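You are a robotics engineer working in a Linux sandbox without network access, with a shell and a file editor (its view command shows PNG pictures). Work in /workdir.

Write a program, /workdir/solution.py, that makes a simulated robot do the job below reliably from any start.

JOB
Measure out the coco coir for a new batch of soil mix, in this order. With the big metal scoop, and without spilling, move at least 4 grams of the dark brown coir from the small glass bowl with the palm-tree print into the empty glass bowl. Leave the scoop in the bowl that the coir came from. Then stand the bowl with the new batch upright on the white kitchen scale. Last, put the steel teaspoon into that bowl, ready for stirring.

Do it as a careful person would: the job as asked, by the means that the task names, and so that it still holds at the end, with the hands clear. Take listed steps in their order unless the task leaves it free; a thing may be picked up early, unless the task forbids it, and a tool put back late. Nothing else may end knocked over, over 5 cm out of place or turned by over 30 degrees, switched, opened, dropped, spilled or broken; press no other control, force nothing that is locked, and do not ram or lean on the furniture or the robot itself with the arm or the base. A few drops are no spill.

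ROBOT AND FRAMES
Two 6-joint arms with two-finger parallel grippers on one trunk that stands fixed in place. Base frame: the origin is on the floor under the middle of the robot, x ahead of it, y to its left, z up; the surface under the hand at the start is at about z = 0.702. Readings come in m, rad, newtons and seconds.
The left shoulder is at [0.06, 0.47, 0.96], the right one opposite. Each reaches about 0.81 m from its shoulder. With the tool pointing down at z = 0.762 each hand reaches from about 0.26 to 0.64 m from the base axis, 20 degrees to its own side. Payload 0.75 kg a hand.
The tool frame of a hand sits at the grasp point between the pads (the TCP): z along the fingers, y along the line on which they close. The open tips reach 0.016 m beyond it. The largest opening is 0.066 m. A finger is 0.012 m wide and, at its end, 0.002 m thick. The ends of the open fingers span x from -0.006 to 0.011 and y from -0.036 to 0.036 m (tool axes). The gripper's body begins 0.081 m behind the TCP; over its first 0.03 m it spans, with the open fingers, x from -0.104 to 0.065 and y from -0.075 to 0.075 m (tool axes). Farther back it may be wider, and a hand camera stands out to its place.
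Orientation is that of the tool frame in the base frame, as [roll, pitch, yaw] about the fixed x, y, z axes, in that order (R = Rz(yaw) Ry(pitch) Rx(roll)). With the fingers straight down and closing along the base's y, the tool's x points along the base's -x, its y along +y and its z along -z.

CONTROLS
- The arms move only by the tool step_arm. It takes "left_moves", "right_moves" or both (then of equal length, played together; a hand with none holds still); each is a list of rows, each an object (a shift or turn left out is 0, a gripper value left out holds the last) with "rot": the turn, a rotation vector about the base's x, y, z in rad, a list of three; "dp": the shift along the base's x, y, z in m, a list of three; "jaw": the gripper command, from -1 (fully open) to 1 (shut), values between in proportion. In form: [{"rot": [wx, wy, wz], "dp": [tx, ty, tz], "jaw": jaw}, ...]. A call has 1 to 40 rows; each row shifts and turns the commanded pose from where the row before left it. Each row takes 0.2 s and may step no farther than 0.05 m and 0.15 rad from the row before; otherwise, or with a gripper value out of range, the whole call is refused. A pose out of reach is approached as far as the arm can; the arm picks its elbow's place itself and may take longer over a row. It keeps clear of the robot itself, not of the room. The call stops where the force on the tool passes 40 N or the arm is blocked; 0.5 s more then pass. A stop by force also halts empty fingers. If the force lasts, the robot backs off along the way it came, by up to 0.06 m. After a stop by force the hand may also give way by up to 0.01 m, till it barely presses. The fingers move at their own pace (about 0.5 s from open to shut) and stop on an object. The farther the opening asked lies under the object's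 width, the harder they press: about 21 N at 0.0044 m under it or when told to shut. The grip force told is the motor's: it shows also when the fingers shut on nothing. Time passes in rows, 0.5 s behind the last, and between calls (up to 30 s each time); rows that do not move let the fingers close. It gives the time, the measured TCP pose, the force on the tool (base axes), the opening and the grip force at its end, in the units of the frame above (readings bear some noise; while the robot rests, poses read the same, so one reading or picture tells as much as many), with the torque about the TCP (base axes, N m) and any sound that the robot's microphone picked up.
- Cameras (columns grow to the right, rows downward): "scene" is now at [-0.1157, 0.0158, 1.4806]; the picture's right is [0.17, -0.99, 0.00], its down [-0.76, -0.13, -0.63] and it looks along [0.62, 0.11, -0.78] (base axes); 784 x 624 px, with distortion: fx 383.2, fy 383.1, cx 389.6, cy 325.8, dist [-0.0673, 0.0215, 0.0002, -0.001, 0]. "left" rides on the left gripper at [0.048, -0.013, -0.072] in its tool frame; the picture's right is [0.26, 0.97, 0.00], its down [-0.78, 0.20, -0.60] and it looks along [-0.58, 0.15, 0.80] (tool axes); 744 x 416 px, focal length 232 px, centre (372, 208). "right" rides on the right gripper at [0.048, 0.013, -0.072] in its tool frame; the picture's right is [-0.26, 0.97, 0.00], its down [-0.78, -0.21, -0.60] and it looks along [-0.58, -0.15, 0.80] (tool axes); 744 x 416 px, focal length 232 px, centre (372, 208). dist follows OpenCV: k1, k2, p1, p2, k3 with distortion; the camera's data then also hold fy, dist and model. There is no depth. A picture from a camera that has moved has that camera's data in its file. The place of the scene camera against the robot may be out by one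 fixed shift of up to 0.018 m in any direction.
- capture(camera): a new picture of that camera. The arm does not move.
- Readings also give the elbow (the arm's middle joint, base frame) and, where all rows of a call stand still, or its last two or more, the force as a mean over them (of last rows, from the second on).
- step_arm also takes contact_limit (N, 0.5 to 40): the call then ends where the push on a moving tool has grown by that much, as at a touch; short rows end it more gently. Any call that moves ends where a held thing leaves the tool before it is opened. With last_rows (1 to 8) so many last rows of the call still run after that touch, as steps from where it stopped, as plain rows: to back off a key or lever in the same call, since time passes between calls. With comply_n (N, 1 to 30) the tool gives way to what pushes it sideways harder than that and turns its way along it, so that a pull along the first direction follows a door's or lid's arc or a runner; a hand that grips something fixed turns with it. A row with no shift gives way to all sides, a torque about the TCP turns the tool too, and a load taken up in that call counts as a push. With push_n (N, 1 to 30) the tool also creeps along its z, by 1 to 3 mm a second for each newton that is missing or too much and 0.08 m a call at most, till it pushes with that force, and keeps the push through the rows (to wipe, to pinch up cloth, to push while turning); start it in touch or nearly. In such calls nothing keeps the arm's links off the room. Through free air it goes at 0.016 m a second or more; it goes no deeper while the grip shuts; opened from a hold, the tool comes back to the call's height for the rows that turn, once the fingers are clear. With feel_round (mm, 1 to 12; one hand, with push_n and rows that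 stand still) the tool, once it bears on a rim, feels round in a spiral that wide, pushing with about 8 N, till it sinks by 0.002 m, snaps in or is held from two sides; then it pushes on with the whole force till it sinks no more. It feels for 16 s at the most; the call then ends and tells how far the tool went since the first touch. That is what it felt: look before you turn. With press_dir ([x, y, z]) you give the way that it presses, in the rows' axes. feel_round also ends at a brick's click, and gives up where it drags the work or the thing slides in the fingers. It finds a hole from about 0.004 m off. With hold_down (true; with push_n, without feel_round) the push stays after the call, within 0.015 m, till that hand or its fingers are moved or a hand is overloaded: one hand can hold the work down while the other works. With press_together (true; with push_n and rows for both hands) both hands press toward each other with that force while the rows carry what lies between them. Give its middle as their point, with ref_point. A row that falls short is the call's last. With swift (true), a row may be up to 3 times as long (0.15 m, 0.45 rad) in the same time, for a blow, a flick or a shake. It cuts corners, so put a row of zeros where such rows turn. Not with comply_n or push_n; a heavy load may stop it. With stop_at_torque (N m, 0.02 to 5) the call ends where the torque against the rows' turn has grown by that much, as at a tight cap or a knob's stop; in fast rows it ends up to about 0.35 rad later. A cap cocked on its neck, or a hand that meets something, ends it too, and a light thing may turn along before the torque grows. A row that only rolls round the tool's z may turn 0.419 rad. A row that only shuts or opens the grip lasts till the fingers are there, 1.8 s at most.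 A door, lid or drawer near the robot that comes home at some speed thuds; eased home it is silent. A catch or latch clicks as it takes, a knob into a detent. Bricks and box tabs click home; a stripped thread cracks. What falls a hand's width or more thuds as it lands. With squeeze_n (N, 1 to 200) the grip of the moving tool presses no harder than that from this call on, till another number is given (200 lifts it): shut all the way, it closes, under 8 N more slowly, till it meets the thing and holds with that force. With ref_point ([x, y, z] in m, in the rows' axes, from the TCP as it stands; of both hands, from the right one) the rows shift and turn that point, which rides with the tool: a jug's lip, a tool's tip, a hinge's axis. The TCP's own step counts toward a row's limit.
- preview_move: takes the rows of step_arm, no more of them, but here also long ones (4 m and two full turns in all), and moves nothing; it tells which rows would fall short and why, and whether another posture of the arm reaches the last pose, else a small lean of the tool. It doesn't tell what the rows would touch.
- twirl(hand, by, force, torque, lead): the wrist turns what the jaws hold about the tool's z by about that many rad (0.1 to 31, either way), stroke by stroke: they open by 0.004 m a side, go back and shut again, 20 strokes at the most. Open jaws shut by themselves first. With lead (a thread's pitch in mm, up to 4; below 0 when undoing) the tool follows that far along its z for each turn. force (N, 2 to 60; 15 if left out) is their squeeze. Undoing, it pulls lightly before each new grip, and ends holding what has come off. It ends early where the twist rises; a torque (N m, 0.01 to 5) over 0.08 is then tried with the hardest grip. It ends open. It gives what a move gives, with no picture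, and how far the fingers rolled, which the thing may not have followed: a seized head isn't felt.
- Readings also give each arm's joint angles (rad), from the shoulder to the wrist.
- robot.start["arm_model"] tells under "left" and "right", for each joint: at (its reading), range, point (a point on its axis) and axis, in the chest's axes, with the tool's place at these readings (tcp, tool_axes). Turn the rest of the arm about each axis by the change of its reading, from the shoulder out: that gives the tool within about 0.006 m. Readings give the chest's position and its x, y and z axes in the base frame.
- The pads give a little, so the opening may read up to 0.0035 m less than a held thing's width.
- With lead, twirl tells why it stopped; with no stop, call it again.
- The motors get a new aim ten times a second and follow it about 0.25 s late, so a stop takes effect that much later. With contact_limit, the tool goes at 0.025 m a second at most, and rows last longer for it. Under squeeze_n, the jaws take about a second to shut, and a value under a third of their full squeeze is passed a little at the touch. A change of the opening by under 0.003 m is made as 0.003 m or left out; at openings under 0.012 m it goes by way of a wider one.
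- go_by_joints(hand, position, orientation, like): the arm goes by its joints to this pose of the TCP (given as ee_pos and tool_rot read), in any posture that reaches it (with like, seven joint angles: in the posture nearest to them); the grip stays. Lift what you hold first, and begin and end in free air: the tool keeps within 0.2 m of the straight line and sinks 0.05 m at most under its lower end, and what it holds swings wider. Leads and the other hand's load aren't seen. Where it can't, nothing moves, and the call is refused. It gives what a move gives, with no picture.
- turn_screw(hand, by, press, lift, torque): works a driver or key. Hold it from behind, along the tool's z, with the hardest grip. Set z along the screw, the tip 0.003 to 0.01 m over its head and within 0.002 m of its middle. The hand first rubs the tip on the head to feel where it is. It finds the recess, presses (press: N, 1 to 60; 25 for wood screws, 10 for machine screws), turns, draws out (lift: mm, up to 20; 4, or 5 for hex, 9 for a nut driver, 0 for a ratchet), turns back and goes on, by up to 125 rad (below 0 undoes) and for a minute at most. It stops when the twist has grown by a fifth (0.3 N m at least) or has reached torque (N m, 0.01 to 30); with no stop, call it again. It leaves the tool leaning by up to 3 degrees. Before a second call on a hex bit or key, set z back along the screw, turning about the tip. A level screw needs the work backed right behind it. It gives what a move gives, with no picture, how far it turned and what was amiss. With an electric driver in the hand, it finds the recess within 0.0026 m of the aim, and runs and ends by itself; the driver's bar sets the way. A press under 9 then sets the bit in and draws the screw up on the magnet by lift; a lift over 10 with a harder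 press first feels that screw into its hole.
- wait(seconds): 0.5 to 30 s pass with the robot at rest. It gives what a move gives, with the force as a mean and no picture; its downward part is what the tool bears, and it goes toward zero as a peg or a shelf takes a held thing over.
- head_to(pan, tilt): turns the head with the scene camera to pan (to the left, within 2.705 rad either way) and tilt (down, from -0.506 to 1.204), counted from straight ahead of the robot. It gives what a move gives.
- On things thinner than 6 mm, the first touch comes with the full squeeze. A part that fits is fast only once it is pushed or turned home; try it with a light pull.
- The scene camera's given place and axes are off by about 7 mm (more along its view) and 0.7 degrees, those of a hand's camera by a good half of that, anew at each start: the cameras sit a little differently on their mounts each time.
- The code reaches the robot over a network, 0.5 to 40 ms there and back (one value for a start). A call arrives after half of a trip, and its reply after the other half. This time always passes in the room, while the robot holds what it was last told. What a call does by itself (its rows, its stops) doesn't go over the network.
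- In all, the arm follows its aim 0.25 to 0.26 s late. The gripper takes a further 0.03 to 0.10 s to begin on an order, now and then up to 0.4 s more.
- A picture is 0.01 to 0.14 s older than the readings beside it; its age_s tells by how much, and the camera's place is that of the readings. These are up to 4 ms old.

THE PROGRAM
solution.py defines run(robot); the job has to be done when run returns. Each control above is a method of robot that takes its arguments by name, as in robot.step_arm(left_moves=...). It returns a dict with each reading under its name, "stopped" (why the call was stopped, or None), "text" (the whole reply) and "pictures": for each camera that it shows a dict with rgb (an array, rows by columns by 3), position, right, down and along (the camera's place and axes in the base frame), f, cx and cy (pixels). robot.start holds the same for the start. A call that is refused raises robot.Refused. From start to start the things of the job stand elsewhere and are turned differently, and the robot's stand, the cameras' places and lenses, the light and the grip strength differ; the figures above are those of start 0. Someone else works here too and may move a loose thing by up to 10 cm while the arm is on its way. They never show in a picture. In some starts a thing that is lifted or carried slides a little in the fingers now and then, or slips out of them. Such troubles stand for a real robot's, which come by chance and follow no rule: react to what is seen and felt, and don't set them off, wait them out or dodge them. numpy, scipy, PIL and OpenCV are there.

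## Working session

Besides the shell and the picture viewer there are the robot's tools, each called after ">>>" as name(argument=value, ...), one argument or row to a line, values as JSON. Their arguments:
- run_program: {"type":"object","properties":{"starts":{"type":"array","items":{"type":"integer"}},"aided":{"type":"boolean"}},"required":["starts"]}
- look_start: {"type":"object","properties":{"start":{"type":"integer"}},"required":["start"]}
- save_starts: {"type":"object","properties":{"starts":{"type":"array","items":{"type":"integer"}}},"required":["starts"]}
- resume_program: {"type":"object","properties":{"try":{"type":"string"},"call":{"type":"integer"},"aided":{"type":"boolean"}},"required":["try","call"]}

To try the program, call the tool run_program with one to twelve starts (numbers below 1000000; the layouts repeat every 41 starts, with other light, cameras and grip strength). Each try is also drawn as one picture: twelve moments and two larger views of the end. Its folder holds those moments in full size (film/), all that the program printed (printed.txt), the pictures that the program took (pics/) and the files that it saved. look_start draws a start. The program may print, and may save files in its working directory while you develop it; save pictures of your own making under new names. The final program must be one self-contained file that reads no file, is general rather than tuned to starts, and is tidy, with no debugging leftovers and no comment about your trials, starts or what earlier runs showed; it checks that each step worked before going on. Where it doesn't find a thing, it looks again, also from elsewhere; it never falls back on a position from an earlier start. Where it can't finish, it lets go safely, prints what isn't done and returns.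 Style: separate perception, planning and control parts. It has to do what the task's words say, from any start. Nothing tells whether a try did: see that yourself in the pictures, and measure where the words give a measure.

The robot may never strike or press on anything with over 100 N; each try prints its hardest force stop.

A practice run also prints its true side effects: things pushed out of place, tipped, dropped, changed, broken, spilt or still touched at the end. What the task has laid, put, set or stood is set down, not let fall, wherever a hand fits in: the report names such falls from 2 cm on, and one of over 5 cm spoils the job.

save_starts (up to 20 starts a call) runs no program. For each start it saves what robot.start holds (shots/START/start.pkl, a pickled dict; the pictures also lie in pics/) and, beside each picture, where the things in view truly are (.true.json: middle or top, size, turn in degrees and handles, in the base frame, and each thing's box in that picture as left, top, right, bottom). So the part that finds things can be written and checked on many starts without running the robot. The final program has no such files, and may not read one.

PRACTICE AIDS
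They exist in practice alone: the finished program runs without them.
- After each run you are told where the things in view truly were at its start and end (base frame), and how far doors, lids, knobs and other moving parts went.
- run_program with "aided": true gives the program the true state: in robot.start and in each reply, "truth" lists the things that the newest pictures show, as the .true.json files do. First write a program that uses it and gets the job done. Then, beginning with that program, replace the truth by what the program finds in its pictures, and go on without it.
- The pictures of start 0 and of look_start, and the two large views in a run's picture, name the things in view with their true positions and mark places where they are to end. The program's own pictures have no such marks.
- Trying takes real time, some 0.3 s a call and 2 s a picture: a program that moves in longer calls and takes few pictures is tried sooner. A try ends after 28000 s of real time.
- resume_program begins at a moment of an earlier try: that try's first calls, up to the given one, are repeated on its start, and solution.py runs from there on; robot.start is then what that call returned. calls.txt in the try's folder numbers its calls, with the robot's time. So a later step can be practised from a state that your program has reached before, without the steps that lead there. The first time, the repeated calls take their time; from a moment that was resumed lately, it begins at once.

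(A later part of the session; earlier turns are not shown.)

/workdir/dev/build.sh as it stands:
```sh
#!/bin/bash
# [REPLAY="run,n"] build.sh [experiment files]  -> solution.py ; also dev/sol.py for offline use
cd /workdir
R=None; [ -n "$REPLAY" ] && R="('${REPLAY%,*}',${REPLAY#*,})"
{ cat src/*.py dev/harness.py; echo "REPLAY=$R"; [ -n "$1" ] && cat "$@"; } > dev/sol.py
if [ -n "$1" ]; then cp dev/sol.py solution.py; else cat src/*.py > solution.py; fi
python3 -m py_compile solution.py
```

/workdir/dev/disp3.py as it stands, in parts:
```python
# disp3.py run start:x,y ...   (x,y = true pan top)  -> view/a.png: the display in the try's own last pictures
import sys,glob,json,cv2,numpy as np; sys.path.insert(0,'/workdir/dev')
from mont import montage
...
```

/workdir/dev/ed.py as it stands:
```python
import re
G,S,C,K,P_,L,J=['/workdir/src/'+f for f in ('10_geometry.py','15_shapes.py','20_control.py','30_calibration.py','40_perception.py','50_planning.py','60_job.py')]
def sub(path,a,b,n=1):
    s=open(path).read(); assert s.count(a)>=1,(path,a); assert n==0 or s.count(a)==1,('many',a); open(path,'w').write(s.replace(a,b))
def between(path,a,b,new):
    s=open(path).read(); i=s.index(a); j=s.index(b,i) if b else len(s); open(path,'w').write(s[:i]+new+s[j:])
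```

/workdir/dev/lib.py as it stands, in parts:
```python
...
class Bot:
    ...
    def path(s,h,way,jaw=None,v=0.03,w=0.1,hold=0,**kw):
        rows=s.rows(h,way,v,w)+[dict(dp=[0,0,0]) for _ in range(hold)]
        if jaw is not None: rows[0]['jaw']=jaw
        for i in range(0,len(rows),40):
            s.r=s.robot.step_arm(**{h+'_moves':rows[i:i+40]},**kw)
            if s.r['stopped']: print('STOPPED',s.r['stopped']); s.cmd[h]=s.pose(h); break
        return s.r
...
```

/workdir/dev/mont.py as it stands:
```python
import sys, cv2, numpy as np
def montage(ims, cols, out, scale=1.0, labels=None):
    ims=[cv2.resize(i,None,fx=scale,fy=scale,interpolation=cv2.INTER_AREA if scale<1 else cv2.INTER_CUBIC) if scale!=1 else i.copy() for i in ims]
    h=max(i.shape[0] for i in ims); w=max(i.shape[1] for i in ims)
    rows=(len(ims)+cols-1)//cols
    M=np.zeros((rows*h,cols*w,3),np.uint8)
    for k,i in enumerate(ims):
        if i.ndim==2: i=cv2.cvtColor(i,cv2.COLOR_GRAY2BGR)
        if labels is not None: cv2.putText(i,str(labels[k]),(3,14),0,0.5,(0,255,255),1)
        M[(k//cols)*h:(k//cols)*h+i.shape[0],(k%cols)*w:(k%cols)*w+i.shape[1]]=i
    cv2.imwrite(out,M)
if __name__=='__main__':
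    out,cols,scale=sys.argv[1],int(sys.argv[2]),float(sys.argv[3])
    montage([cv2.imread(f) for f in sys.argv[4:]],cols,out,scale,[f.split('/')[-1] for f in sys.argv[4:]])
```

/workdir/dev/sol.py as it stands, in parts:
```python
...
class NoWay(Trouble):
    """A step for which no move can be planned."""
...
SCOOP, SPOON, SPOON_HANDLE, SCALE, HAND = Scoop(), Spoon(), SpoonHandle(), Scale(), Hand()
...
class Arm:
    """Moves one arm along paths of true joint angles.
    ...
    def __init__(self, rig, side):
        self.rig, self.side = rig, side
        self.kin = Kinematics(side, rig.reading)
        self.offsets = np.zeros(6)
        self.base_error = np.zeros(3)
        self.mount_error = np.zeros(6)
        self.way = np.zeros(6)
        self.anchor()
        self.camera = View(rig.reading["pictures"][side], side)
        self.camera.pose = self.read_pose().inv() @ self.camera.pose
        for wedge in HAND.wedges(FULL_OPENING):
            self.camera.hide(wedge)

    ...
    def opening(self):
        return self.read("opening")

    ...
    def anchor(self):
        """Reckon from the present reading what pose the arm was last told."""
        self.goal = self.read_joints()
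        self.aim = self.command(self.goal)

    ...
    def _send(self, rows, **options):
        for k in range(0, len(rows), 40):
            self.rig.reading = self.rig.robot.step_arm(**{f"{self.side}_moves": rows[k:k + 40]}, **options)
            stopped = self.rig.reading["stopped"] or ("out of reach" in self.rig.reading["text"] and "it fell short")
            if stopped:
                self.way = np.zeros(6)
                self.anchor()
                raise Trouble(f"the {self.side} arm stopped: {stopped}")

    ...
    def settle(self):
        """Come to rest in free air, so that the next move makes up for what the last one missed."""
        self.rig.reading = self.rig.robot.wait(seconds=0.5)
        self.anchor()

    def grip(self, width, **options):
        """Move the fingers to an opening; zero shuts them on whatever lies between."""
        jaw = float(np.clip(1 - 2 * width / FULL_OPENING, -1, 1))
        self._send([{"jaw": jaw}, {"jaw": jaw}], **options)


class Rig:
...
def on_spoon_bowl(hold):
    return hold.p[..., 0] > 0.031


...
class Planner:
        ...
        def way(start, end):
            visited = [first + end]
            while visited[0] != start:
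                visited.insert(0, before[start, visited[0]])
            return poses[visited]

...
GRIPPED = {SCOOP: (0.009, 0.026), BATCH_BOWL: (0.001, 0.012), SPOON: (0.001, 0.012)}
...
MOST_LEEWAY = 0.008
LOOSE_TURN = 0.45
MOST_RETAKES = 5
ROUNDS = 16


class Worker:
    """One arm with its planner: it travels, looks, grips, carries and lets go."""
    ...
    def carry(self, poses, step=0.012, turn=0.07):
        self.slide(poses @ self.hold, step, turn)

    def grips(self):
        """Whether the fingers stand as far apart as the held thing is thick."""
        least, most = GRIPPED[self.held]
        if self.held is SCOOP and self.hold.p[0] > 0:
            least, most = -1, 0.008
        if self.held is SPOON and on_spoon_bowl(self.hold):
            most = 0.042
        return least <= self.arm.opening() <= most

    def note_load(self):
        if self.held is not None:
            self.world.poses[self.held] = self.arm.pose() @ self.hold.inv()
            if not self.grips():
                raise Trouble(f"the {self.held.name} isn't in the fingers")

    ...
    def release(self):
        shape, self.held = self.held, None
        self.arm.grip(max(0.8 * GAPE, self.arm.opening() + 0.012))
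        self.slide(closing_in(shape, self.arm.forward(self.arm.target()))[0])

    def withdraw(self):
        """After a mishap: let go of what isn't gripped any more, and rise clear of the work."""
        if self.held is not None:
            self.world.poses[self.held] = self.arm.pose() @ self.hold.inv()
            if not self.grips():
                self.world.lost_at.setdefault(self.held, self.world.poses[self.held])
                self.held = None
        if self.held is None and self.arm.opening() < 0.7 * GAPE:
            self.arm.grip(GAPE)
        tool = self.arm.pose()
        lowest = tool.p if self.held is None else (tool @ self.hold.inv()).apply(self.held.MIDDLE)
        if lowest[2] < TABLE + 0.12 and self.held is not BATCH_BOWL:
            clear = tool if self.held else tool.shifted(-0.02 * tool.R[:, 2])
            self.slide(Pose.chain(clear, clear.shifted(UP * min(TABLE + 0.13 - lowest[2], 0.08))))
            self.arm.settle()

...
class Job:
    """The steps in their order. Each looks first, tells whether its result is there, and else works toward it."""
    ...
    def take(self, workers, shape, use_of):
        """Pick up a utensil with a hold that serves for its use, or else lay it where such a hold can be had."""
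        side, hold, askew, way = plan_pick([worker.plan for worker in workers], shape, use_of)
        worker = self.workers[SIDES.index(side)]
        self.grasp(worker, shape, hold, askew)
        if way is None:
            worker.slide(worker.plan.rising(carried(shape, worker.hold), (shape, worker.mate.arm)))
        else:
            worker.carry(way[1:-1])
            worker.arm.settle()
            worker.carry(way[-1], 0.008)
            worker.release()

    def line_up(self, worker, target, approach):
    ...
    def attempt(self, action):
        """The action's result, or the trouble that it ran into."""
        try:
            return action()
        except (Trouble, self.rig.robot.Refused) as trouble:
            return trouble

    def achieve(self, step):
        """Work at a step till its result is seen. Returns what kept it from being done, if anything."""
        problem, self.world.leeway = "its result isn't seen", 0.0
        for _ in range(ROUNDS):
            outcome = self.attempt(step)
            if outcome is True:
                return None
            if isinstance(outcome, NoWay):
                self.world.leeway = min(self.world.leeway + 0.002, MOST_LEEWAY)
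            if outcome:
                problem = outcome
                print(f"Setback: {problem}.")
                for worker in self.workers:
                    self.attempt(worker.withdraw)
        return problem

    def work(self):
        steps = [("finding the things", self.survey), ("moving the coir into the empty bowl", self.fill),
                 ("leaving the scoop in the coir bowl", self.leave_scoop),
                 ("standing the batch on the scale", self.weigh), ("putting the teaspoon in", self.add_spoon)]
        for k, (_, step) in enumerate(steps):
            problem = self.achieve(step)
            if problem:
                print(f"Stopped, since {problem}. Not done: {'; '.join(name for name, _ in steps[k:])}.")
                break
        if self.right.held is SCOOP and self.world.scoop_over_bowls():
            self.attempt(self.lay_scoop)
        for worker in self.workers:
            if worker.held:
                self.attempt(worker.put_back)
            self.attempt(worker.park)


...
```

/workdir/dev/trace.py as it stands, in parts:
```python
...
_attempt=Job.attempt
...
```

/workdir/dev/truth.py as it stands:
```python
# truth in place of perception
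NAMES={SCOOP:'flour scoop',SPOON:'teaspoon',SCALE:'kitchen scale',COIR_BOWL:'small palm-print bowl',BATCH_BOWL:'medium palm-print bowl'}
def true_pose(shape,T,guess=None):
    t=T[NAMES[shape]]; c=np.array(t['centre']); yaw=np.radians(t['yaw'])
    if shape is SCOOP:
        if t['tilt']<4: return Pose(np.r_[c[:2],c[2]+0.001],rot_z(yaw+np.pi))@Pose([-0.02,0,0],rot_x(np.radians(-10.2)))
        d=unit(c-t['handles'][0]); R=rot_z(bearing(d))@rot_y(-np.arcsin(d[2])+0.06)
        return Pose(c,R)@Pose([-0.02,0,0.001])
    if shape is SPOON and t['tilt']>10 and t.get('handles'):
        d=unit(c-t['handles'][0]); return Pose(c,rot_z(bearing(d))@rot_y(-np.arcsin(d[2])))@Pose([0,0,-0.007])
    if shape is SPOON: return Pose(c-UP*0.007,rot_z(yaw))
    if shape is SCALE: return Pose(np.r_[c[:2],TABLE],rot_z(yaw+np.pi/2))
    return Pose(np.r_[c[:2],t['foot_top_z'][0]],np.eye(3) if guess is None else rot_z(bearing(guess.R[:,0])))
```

View /workdir/runs/057_start460/film.png

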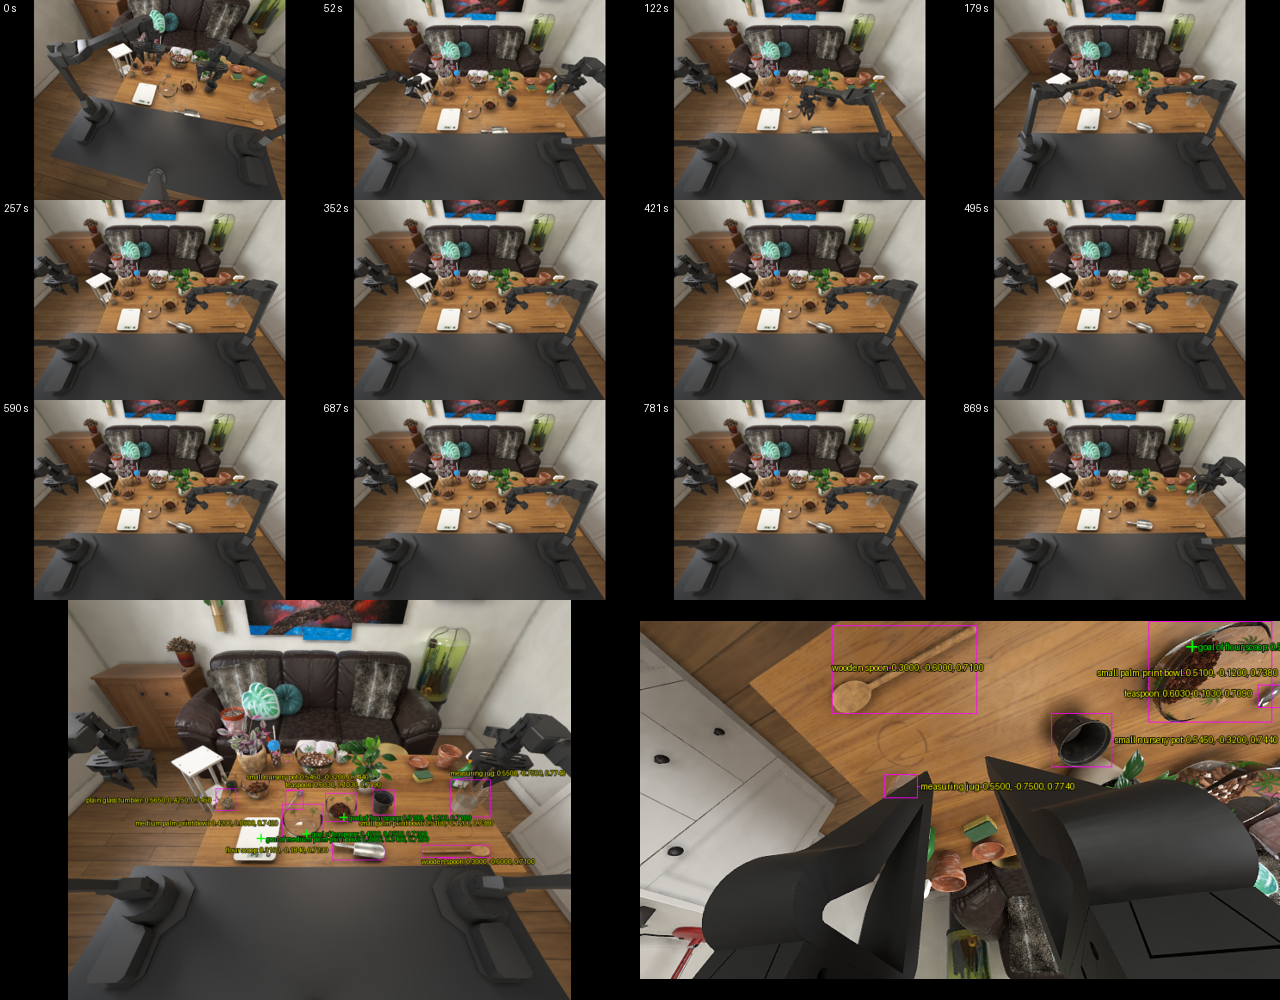

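```bash
cd /workdir && for f in runs/0[45]*/printed.txt; do uniq -c $f | awk -v f=$f '$1>1{print f": "$0}' | cut -c1-170; done; echo; cat runs/04[5-9]*/printed.txt runs/05*/printed.txt | grep Setback | sed 's/row [0-9]*/row N/' | cut -c1-150 | sort | uniq -c | sort -rn; grep -n "class Trouble" -A12 src/10_geometry.py; sed -n '/^def in_hand/,/^def holds_tip/p' src/40_perception.py
```

```text
runs/047_start418/printed.txt:      15 Setback: the scoop can't be picked up where it lies.
runs/054_start454/printed.txt:      15 Setback: the teaspoon can't be picked up where it lies.
runs/057_start460/printed.txt:      15 Setback: the scoop isn't seen in the hand.
runs/057_start463/printed.txt:      15 Setback: the scoop isn't seen in the hand.

     30 Setback: the scoop isn't seen in the hand.
     16 Setback: the scoop isn't where it was.
     15 Setback: the teaspoon can't be picked up where it lies.
     15 Setback: the scoop can't be picked up where it lies.
      6 Setback: the teaspoon isn't where it was.
      5 Setback: the left arm stopped: stopped in row N (left hand): the held thing left the tool; the commanded pose is now the measured one.
      4 Setback: the right arm stopped: stopped in row N (right hand): the held thing left the tool; the commanded pose is now the measured one.
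      2 Setback: the teaspoon isn't in the fingers.
      1 g=4.4 g=5.0 Setback: the right arm stopped: stopped in row N (right hand): the held thing left the tool; the commanded pose is now the measured one.
      1 Setback: the scoop has come loose in the fingers.
      1 Setback: the right arm stopped: stopped in row N (right hand): the force on the tool passed its limit at 40 N (the readings are from after the stop); 
30:class Trouble(Exception):
31-    """A step that could not be done."""
32-
33-
34-class NoWay(Trouble):
35-    """A step for which no move can be planned."""
36-
37-
38-def unit(v):
39-    v = np.asarray(v, float)
40-    return v / np.linalg.norm(v, axis=-1, keepdims=True)
41-
42-
def in_hand(shape, guess, grip, views):
    """The pose of a held thing, which may have turned between the pads, rolled or slid in them; or None."""
    if shape is SCOOP:
        droop, roll = np.radians(combinations([0, -12, 12, 24, 36, 48, 60], [0, -15, 15]))
        droop, spine = droop * np.sign(grip.R[:, 1] @ guess.R[:, 1]), guess.R[:, 0]
    else:
        (droop, roll), spine = np.radians(combinations([0, -8, 8, -18, 18], [0, -6, 6])), grip.R[:, 0]
    turn = rot_exp(np.outer(droop, grip.R[:, 1])) @ rot_exp(np.outer(roll, spine))
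    turns = Pose(grip.p, turn) @ guess.shifted(-grip.p)
    for slides in ([[0, 0, 0]], [[x, 0, z] for x in (-0.02, 0, 0.02) for z in (-0.012, 0.012)]):
        starts = [turns[k].shifted(grip.R @ slide) for slide in slides for k in range(turns.shape[0])]
        pose = best_fit(shape, starts, views, [0.006, 0.004, 0.004, 0.15, 0.15, 0.1], lambda fit: 1.0, grip.p)
        if pose:
            return pose
    return None


def coir_grams(place, view):
    """The least weight of the dark crumbs on the batch bowl's floor, by the area that they cover."""
    grid = Grid(-0.06, 0.06, -0.06, 0.06, 0.0005)
    floor = place.apply(grid.points(0.009))
    seen = view.shows(floor) & (np.hypot(grid.x, grid.y) < 0.06)
    if seen.mean() < 0.6:
        raise Trouble("the batch bowl's floor is hidden")
    green = np.log(view.sample(cv2.GaussianBlur(view.rgb[..., 1].astype(np.float32), (0, 0), 0.8), floor) + 4)
    dark = ndimage.binary_opening(seen & (green < np.percentile(green[seen], 75) - 0.5), np.ones((5, 5)))
    return dark.sum() * grid.cell**2 * COIR_GRAMS_PER_M2


class Clutter:
    """The room that other things take up: what no view sees through to the bare table, and leaves."""

    GRID, HEIGHTS = Grid(0.2, 0.84, -0.62, 0.48, 0.01), np.arange(0.015, 0.32, 0.01)

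    def __init__(self, poses, views):
        points = np.stack([self.GRID.points(TABLE + height) for height in self.HEIGHTS], 2)
        taken, bare, green = np.zeros((3,) + points.shape[:-1])
        for view in views:
            known = sum(view.silhouette(pose.apply(np.r_[shape.hull, shape.outline(UP)[0]]))
                        for shape, pose in poses.items())
            seen, wood = view.shows(points), view.sample(self.wood(view), points) > 0.5
            bare += seen & wood
            taken += seen & ~wood & (view.sample(known, points) < 0.5)
            green += seen & (view.sample(channel(view, "leaf"), points) > 0.2)
        standing = np.logical_and.accumulate((taken >= 2) & (taken >= 3 * bare), 2)
        leaves = (green >= 4) & (green > 0.6 * taken) & (bare == 0)
        solid = ndimage.binary_opening(standing | leaves, np.ones((2, 2, 1)))
        # Glass stands higher than what it holds.
        solid |= solid[..., 2:3] & (self.HEIGHTS < 0.08)
        self.clearance = np.ones(solid.shape)
        if solid.any():
            self.clearance = ndimage.distance_transform_edt(~solid) * self.GRID.cell

    @staticmethod
    def wood(view):
        red, green, blue = cv2.split(np.log(cv2.GaussianBlur(view.rgb.astype(np.float32), (0, 0), 1.0) + 2))
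        rough = cv2.GaussianBlur(np.abs(red - cv2.GaussianBlur(red, (0, 0), 3)), (0, 0), 1.5)
        brown = (np.abs(red - green - 0.375) < 0.275) & (green - blue > 0.18) & (red > np.log(40))
        return (brown & (rough < 0.05)).astype(np.float32)

    def distance(self, points):
        cells = (points - [*self.GRID.origin, TABLE + self.HEIGHTS[0]]) / self.GRID.cell
        index = np.clip(np.round(cells), 0, np.array(self.clearance.shape) - 1).astype(int)
        beyond = np.linalg.norm(cells - index, axis=-1) * self.GRID.cell
        return np.hypot(self.clearance[tuple(np.moveaxis(index, -1, 0))], beyond) - 0.007
```

```bash
cd /workdir && export OMP_NUM_THREADS=1 OPENBLAS_NUM_THREADS=1 && cat > /tmp/e2.py <<'E'
import sys; sys.path.insert(0,'/workdir/dev')
from ed import *
sub(C,'''        self.way = np.zeros(6)
        self.anchor()
        self.camera =''','''        self.way = np.zeros(6)
        self.emptied = False
        self.anchor()
        self.camera =''')
sub(C,'''            if stopped:
                self.way = np.zeros(6)
''','''            if stopped:
                self.emptied |= "left the tool" in stopped
                self.way = np.zeros(6)
''')
sub(C,'''        self._send([{"jaw": jaw}, {"jaw": jaw}], **options)
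''','''        self._send([{"jaw": jaw}, {"jaw": jaw}], **options)
        self.emptied = False
''')
between(J,'    def grips(self):','    def note_load','''    def grips(self):
        """Whether the fingers stand as far apart as the held thing is thick; the pan's wall is too thin to tell."""
        if self.held is SCOOP and self.meant_hold.p[0] > 0:
            return self.arm.opening() <= 0.008 and not self.arm.emptied
        least, most = GRIPPED[self.held]
        if self.held is SPOON and on_spoon_bowl(self.meant_hold):
            most = 0.042
        return least <= self.arm.opening() <= most

''')
sub(J,'''    def withdraw(self):
''','''    def shift(self, way):
        """Move the held utensil along a way and let go. After a mishap it is taken back, if it is still gripped."""
        try:
            self.carry(way[1:-1])
            self.arm.settle()
            self.carry(way[-1], 0.008)
        except Trouble:
            with suppress(Trouble):
                self.note_load()
                self.carry(way[1::-1], 0.008)
            raise
        finally:
            self.release()

    def withdraw(self):
''')
sub(J,'''            worker.carry(way[1:-1])
            worker.arm.settle()
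            worker.carry(way[-1], 0.008)
            worker.release()
''','''            worker.shift(way)
''')
between(J,'    def achieve(self, step):','    def work(self):','''    def achieve(self, step):
        """Work at a step till its result is seen. Returns what kept it from being done, if anything.

        Where the same setback keeps coming, what is held is put back, to be taken up anew.
        """
        problem, repeats, self.world.leeway = "its result isn't seen", 0, 0.0
        for _ in range(ROUNDS):
            outcome = self.attempt(step)
            if outcome is True:
                return None
            if isinstance(outcome, NoWay):
                self.world.leeway = min(self.world.leeway + 0.002, MOST_LEEWAY)
            if outcome:
                repeats = repeats + 1 if str(outcome) == str(problem) else 1
                problem = outcome
                print(f"Setback: {problem}.")
                for worker in self.workers:
                    self.attempt(worker.withdraw)
                    if worker.held and repeats % MOST_REPEATS == 0:
                        self.attempt(worker.put_back)
        return problem

''')
sub(J,'MOST_RETAKES = 5\n','MOST_RETAKES = 5\nMOST_REPEATS = 4\n')
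E
python3 /tmp/e2.py && dev/build.sh dev/truth.py dev/trace.py && awk 'length>120' src/*.py; grep -n "emptied" src/*.py
```

```text
src/20_control.py:37:        self.emptied = False
src/20_control.py:115:                self.emptied |= "left the tool" in stopped
src/20_control.py:144:        self.emptied = False
src/60_job.py:53:            return self.arm.opening() <= 0.008 and not self.arm.emptied
```

>>> run_program(
  starts=[460,463],
  aided=true,
)

```text
start 460: the program ran to its end; ended at 630 s after 307 calls; force stops 0; side effects: none; picture: runs/058_start460/film.png
truly, at the start (base frame, m): flour scoop middle [0.249, -0.136, 0.723], turned 92.0 degrees; small palm-print bowl middle [0.51, -0.12, 0.738], turned -90.0 degrees; medium palm-print bowl middle [0.42, 0.05, 0.742], turned -90.0 degrees; kitchen scale pan top [0.388, 0.24, 0.72], turned -90.0 degrees; teaspoon middle [0.603, 0.103, 0.709], turned -33.0 degrees; kitchen scale tare button middle [0.284, 0.185, 0.721], slid to -0.0 (shut 0.0, open 0.002); kitchen scale middle [0.37, 0.24, 0.711], turned -90.0 degrees; small nursery pot middle [0.545, -0.32, 0.744], turned -90.0 degrees
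truly, at the end (base frame, m): flour scoop middle [0.467, -0.095, 0.788], turned 151.0 degrees; small palm-print bowl middle [0.51, -0.12, 0.738], turned -90.0 degrees; medium palm-print bowl middle [0.388, 0.241, 0.76], turned -93.0 degrees; kitchen scale pan top [0.388, 0.24, 0.72], turned -90.0 degrees; teaspoon middle [0.371, 0.24, 0.76], turned -33.0 degrees; wooden spoon middle [0.3, -0.6, 0.71], turned -90.0 degrees; plain glass tumbler middle [0.565, 0.425, 0.745], turned -20.0 degrees; small nursery pot middle [0.545, -0.32, 0.744], turned -90.0 degrees; measuring jug middle [0.55, -0.75, 0.774], turned -70.0 degrees
truly, parts that move: kitchen scale tare button slides from 0 (shut) to 2 (open) mm: -0 at the start, -0 to -0 on the way, -0 at the end
g=5.0

start 463: the program ran to its end; ended at 645 s after 317 calls; force stops 0; side effects: none; picture: runs/058_start463/film.png
truly, at the start (base frame, m): flour scoop middle [0.258, -0.123, 0.723], turned 162.0 degrees; small palm-print bowl middle [0.46, -0.07, 0.738], turned -90.0 degrees; medium palm-print bowl middle [0.37, 0.1, 0.742], turned -90.0 degrees; kitchen scale pan top [0.338, 0.29, 0.72], turned -90.0 degrees; teaspoon middle [0.557, 0.107, 0.709], turned 57.0 degrees; small nursery pot middle [0.495, -0.27, 0.744], turned -90.0 degrees; kitchen scale tare button middle [0.234, 0.235, 0.721], slid to -0.0 (shut 0.0, open 0.002); kitchen scale middle [0.32, 0.29, 0.711], turned -90.0 degrees; potted climbing plant middle [0.69, -0.22, 0.815], turned -90.0 degrees
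truly, at the end (base frame, m): flour scoop middle [0.418, -0.04, 0.789], turned 150.0 degrees; small palm-print bowl middle [0.46, -0.07, 0.738], turned -90.0 degrees; medium palm-print bowl middle [0.337, 0.288, 0.76], turned -93.0 degrees; kitchen scale pan top [0.338, 0.29, 0.72], turned -90.0 degrees; teaspoon middle [0.33, 0.304, 0.76], turned -99.0 degrees; wooden spoon middle [0.25, -0.55, 0.71], turned -90.0 degrees; plain glass tumbler middle [0.515, 0.475, 0.745], turned -20.0 degrees; measuring jug middle [0.5, -0.7, 0.774], turned -70.0 degrees; kitchen scale middle [0.32, 0.29, 0.711], turned -90.0 degrees; small nursery pot middle [0.495, -0.27, 0.744], turned -90.0 degrees
truly, parts that move: kitchen scale tare button slides from 0 (shut) to 2 (open) mm: -0 at the start, -0 to -0 on the way, -0 at the end; plant mister bottle trigger turns from 0 (shut) to 20 (open) degrees: -0 at the start, -0 to -0 on the way, -0 at the end
g=7.0
```

```bash
cd /workdir && for s in 460 463; do echo == $s; sed -n '/take scoop/,/move_load/p' runs/058_start$s/out.txt | cut -c1-170 | head -24; done; grep -h -B3 -A3 "> right open 0.00[0-3]\|> right open 0.0 " runs/0[345]*/out.txt | grep "> right" | cut -c1-120 | awk '{print $4,$6,$7,$8,$9,$10,$11,$12,$13}' | sort | uniq -c | sort -rn | head -30
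```

```text
== 460
[61 v20 t127] take scoop
[61 v20 t127] grasp scoop
   #6 locate scoop v20-21 [ 248 -115  726] ypr[-88  -1 -11] ev 0.59/145 other 0.32/102 moved [ 2  1 -1] 2deg 0.5s
   MOVED 70 flour scoop [0.249, -0.136, 0.723] 92.0 -> [0.25, -0.135, 0.722] 91.0 tilt 4
   -> right open 0.0024 planned [30 37 13] ypr[-180    0 -170] err [-0.801 -0.549  0.424]
[73 v22 t147] release
   MOVED 74 flour scoop [0.323, -0.213, 0.723] 58.0 -> [0.328, -0.216, 0.722] 58.0 tilt 3
   MOVED 75 flour scoop [0.328, -0.216, 0.722] 58.0 -> [0.327, -0.216, 0.723] 58.0 tilt 0
[75 v22 t150] fill
[75 v22 t150] inspect scoop
   #7 locate scoop v22-24 [ 336 -199  729] ypr[-123    0  -10] ev 0.55/376 other 0.29/323 moved [ 5 -3  0] 11deg 0.7s
[83 v25 t161] take scoop
[83 v25 t161] grasp scoop
   #8 locate scoop v25-26 [ 336 -198  726] ypr[-123    0  -10] ev 0.56/166 other 0.32/129 moved [ 0  1 -3] 1deg 0.5s
   MOVED 94 flour scoop [0.327, -0.216, 0.723] 58.0 -> [0.328, -0.218, 0.723] 57.0 tilt 1
   -> right open 0.016 planned [-15   0   0] ypr[  -3  -10 -165] err [ 2.056  1.075 -0.371]
[95 v27 t187] move_load
== 463
[61 v20 t124] take scoop
[61 v20 t124] grasp scoop
   #6 locate scoop v20-21 [ 234 -122  726] ypr[-18   0 -10] ev 0.66/88 other 0.54/82 moved [ 1 -1 -1] 1deg 0.4s
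   MOVED 70 flour scoop [0.258, -0.123, 0.723] 162.0 -> [0.258, -0.122, 0.723] 164.0 tilt 1
   -> right open 0.0034 planned [ 85 -37  10] ypr[180   0 170] err [1.779 1.676 2.555]
[73 v22 t153] release
   MOVED 74 flour scoop [0.276, -0.139, 0.723] -88.0 -> [0.271, -0.14, 0.722] -88.0 tilt 3
   MOVED 75 flour scoop [0.271, -0.14, 0.722] -88.0 -> [0.271, -0.139, 0.723] -88.0 tilt 0
[75 v22 t156] fill
[75 v22 t156] inspect scoop
   #7 locate scoop v22-24 [ 268 -163  726] ypr[ 92   0 -10] ev 0.57/343 other 0.21/320 moved [-6 -3 -4] 10deg 0.7s
[83 v25 t168] take scoop
[83 v25 t168] grasp scoop
   #8 locate scoop v25-26 [ 268 -163  726] ypr[ 91   1 -11] ev 0.54/164 other 0.27/173 moved [ 1  0 -1] 2deg 0.5s
   MOVED 93 flour scoop [0.271, -0.139, 0.723] -88.0 -> [0.271, -0.133, 0.723] -84.0 tilt 0
   MOVED 94 flour scoop [0.271, -0.133, 0.723] -84.0 -> [0.27, -0.132, 0.723] -84.0 tilt 1
   -> right open 0.0152 planned [-12   0   0] ypr[   0    0 -150] err [ 2.809 -1.119 -0.469]
[95 v27 t188] move_load
      2 0.0017 [-5 2 20] ypr[ -3 15 170] err
      1 0.0035 [30 36 14] ypr[ 0 0 170] err
      1 0.0034 [ 85 -37 10] ypr[180 0 170] err
      1 0.0032 [ 60 -36 14] ypr[180 0 170] err
      1 0.0026 [60 36 14] ypr[ 0 0 170] err
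      1 0.0025 [ 30 -36 14] ypr[180 0 170] err
      1 0.0024 [30 37 13] ypr[-180 0 -170] err [-0.801
      1 0.0022 [60 36 14] ypr[-180 0 -170] err [-0.431
      1 0.0022 [ 60 -36 14] ypr[180 0 170] err
      1 0.0021 [-11 1 20] ypr[-179 15 -175] err [-1.369
      1 0.0021 [ 60 -36 14] ypr[180 0 170] err
      1 0.002 [ 30 -36 14] ypr[171 18 154] err
      1 0.0019 [-3 0 18] ypr[180 -27 180] err [-0.88
      1 0.0019 [-11 1 20] ypr[-179 15 -175] err [-1.589
      1 0.0018 [-1 0 20] ypr[ 0 36 180] err
      1 0.0017 [-11 1 20] ypr[-179 15 -175] err [-1.611
      1 0.0017 [-11 1 20] ypr[-179 15 -175] err [
      1 0.0017 [ 60 -36 14] ypr[180 0 170] err
      1 0.0016 [60 36 14] ypr[-180 0 -170] err [-0.179
      1 0.0015 [ 30 -36 14] ypr[180 0 170] err
      1 0.0014 [60 36 14] ypr[-180 0 -170] err [-0.183
      1 0.0014 [30 36 14] ypr[-180 0 -155] err [-0.669
      1 0.0013 [19 -2 21] ypr[ 7 35 -168] err
      1 0.0013 [ 60 -36 14] ypr[180 0 170] err
      1 0.0012 [60 36 14] ypr[-180 0 -170] err [-0.056
      1 0.0012 [ 60 -36 14] ypr[180 0 155] err
      1 0.0012 [ 30 -46 8] ypr[ 0 0 -131]
      1 0.0011 [ 60 -36 14] ypr[-176 -20 169] err
      1 0.0 [ 60 -36 14] ypr[ 0 0 -155]
```

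```bash
cd /workdir && python3 dev/mont.py view/a.png 2 0.9 runs/057_start460/pics/081_right.png runs/057_start460/pics/094_left.png runs/057_start463/pics/080_right.png runs/057_start463/pics/093_left.png
```

```text
(no output)
```

View /workdir/view/a.png

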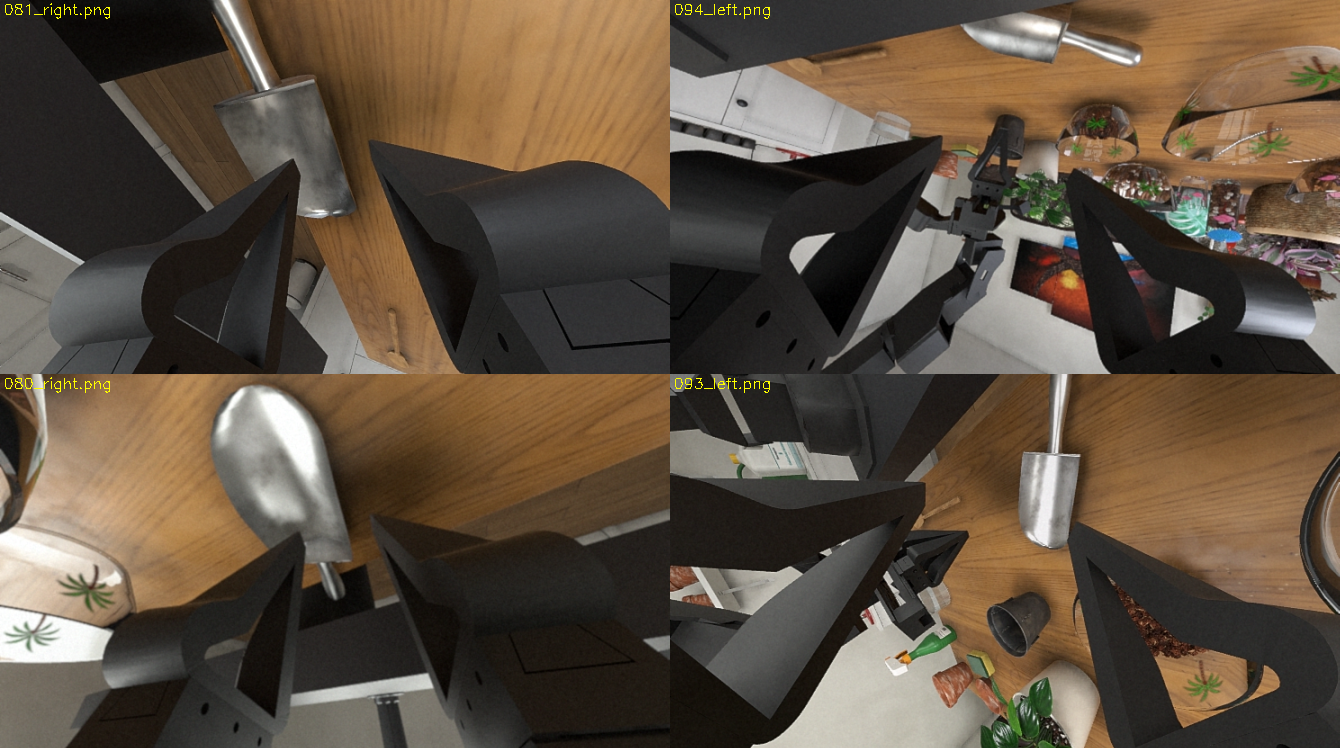

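```bash
cd /workdir && export OMP_NUM_THREADS=1 OPENBLAS_NUM_THREADS=1 && cat > dev/faults.py <<'E'
# inject faults: stop in a shift, slip in a shift, blind hold check, no way for bowl and teaspoon
FAULT={'shift':['stop','slip'],'armed':None,'in_hand':8,'bowl':4,'spoon':4}
_shift=Worker.shift
def _s(w,way):
    FAULT['armed']=FAULT['shift'].pop(0) if FAULT['shift'] else None
    print('shift',w.held.name,FAULT['armed']); _shift(w,way)
Worker.shift=_s
_send=Arm._send
def _sd(arm,rows,**o):
    kind,FAULT['armed']=FAULT['armed'],None
    if not kind: return _send(arm,rows,**o)
    rows=rows[:len(rows)//2]
    if kind=='slip': rows+=[{'jaw':0.4}]*3+[{'dp':[0,0,0.02]}]+[{'jaw':1.0}]*3
    rob=arm.rig.robot
    class R:
        def step_arm(s,**k): return dict(rob.step_arm(**k),stopped='the held thing left the tool' if kind=='slip' else 'the force passed its limit')
    arm.rig.robot=R()
    try: _send(arm,rows[:40],**o)
    finally: arm.rig.robot=rob
Arm._send=_sd
_ih=in_hand
def in_hand(shape,*a):
    if shape is SCOOP and FAULT['in_hand']>0: FAULT['in_hand']-=1; return None
    return _ih(shape,*a)
def _noway(name,key):
    f=getattr(Job,name)
    def g(job,*a):
        if FAULT[key]>0: FAULT[key]-=1; raise NoWay('no way for '+key)
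        return f(job,*a)
    setattr(Job,name,g)
_noway('bring_bowl','bowl'); _noway('bring_spoon','spoon')
_pb=Worker.put_back
def _p(w): print('put back',w.held.name); _pb(w)
Worker.put_back=_p
Job.attempt=lambda s,a:_attempt(s,a)
E
dev/build.sh dev/truth.py dev/trace.py dev/faults.py
```

```text
(no output)
```

>>> run_program(
  starts=[460,463],
  aided=true,
)

```text
start 460: the program ran to its end; ended at 1443 s after 656 calls; force stops 0; side effects: none; picture: runs/059_start460/film.png
truly, at the start (base frame, m): flour scoop middle [0.249, -0.136, 0.723], turned 92.0 degrees; small palm-print bowl middle [0.51, -0.12, 0.738], turned -90.0 degrees; medium palm-print bowl middle [0.42, 0.05, 0.742], turned -90.0 degrees; kitchen scale pan top [0.388, 0.24, 0.72], turned -90.0 degrees; teaspoon middle [0.603, 0.103, 0.709], turned -33.0 degrees; kitchen scale tare button middle [0.284, 0.185, 0.721], slid to -0.0 (shut 0.0, open 0.002); kitchen scale middle [0.37, 0.24, 0.711], turned -90.0 degrees; small nursery pot middle [0.545, -0.32, 0.744], turned -90.0 degrees
truly, at the end (base frame, m): flour scoop middle [0.501, -0.17, 0.789], turned -104.0 degrees; small palm-print bowl middle [0.51, -0.12, 0.738], turned -90.0 degrees; medium palm-print bowl middle [0.394, 0.239, 0.76], turned -71.0 degrees; kitchen scale pan top [0.388, 0.24, 0.72], turned -90.0 degrees; teaspoon middle [0.382, 0.247, 0.759], turned -23.0 degrees; wooden spoon middle [0.3, -0.6, 0.71], turned -90.0 degrees; plain glass tumbler middle [0.565, 0.425, 0.745], turned -20.0 degrees; small nursery pot middle [0.545, -0.32, 0.744], turned -90.0 degrees; measuring jug middle [0.55, -0.75, 0.774], turned -70.0 degrees; kitchen scale middle [0.37, 0.24, 0.711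], turned -90.0 degrees
truly, parts that move: kitchen scale tare button slides from 0 (shut) to 2 (open) mm: -0 at the start, -0 to -0 on the way, -0 at the end
shift scoop stop
Setback: the right arm stopped: the force passed its limit.
shift scoop slip
Setback: the right arm stopped: the held thing left the tool.
Setback: the scoop isn't seen in the hand.
Setback: the scoop isn't seen in the hand.
Setback: the scoop isn't seen in the hand.
Setback: the scoop isn't seen in the hand.
put back scoop
g=4.4 g=5.2 Setback: no way for bowl.
Setback: no way for bowl.
Setback: no way for bowl.
Setback: no way for bowl.
put back batch bowl
Setback: no way for spoon.
Setback: no way for spoon.
Setback: no way for spoon.
Setback: no way for spoon.
put back teaspoon

start 463: the program ran to its end; ended at 1129 s after 580 calls; force stops 0; side effects: none; picture: runs/059_start463/film.png
truly, at the start (base frame, m): flour scoop middle [0.258, -0.123, 0.723], turned 162.0 degrees; small palm-print bowl middle [0.46, -0.07, 0.738], turned -90.0 degrees; medium palm-print bowl middle [0.37, 0.1, 0.742], turned -90.0 degrees; kitchen scale pan top [0.338, 0.29, 0.72], turned -90.0 degrees; teaspoon middle [0.557, 0.107, 0.709], turned 57.0 degrees; small nursery pot middle [0.495, -0.27, 0.744], turned -90.0 degrees; kitchen scale tare button middle [0.234, 0.235, 0.721], slid to -0.0 (shut 0.0, open 0.002); kitchen scale middle [0.32, 0.29, 0.711], turned -90.0 degrees; potted climbing plant middle [0.69, -0.22, 0.815], turned -90.0 degrees
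truly, at the end (base frame, m): flour scoop middle [0.417, -0.043, 0.789], turned 149.0 degrees; small palm-print bowl middle [0.46, -0.07, 0.738], turned -90.0 degrees; medium palm-print bowl middle [0.338, 0.292, 0.76], turned -116.0 degrees; kitchen scale pan top [0.338, 0.29, 0.72], turned -90.0 degrees; teaspoon middle [0.343, 0.305, 0.76], turned -90.0 degrees; wooden spoon middle [0.25, -0.55, 0.71], turned -90.0 degrees; plain glass tumbler middle [0.515, 0.475, 0.745], turned -20.0 degrees; measuring jug middle [0.5, -0.7, 0.774], turned -70.0 degrees; kitchen scale middle [0.32, 0.29, 0.711], turned -90.0 degrees; small nursery pot middle [0.495, -0.27, 0.744], turned -90.0 degrees
truly, parts that move: kitchen scale tare button slides from 0 (shut) to 2 (open) mm: -0 at the start, -0 to -0 on the way, -0 at the end; plant mister bottle trigger turns from 0 (shut) to 20 (open) degrees: -0 at the start, -0 to -0 on the way, -0 at the end
Setback: the scoop isn't where it was.
shift scoop stop
Setback: the right arm stopped: the force passed its limit.
shift scoop slip
Setback: the right arm stopped: the held thing left the tool.
Setback: the scoop isn't seen in the hand.
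Setback: the scoop isn't seen in the hand.
Setback: the scoop isn't seen in the hand.
Setback: the scoop isn't seen in the hand.
put back scoop
g=7.0 Setback: no way for bowl.
Setback: no way for bowl.
Setback: no way for bowl.
Setback: no way for bowl.
put back batch bowl
Setback: no way for spoon.
Setback: no way for spoon.
Setback: no way for spoon.
Setback: no way for spoon.
put back teaspoon
```

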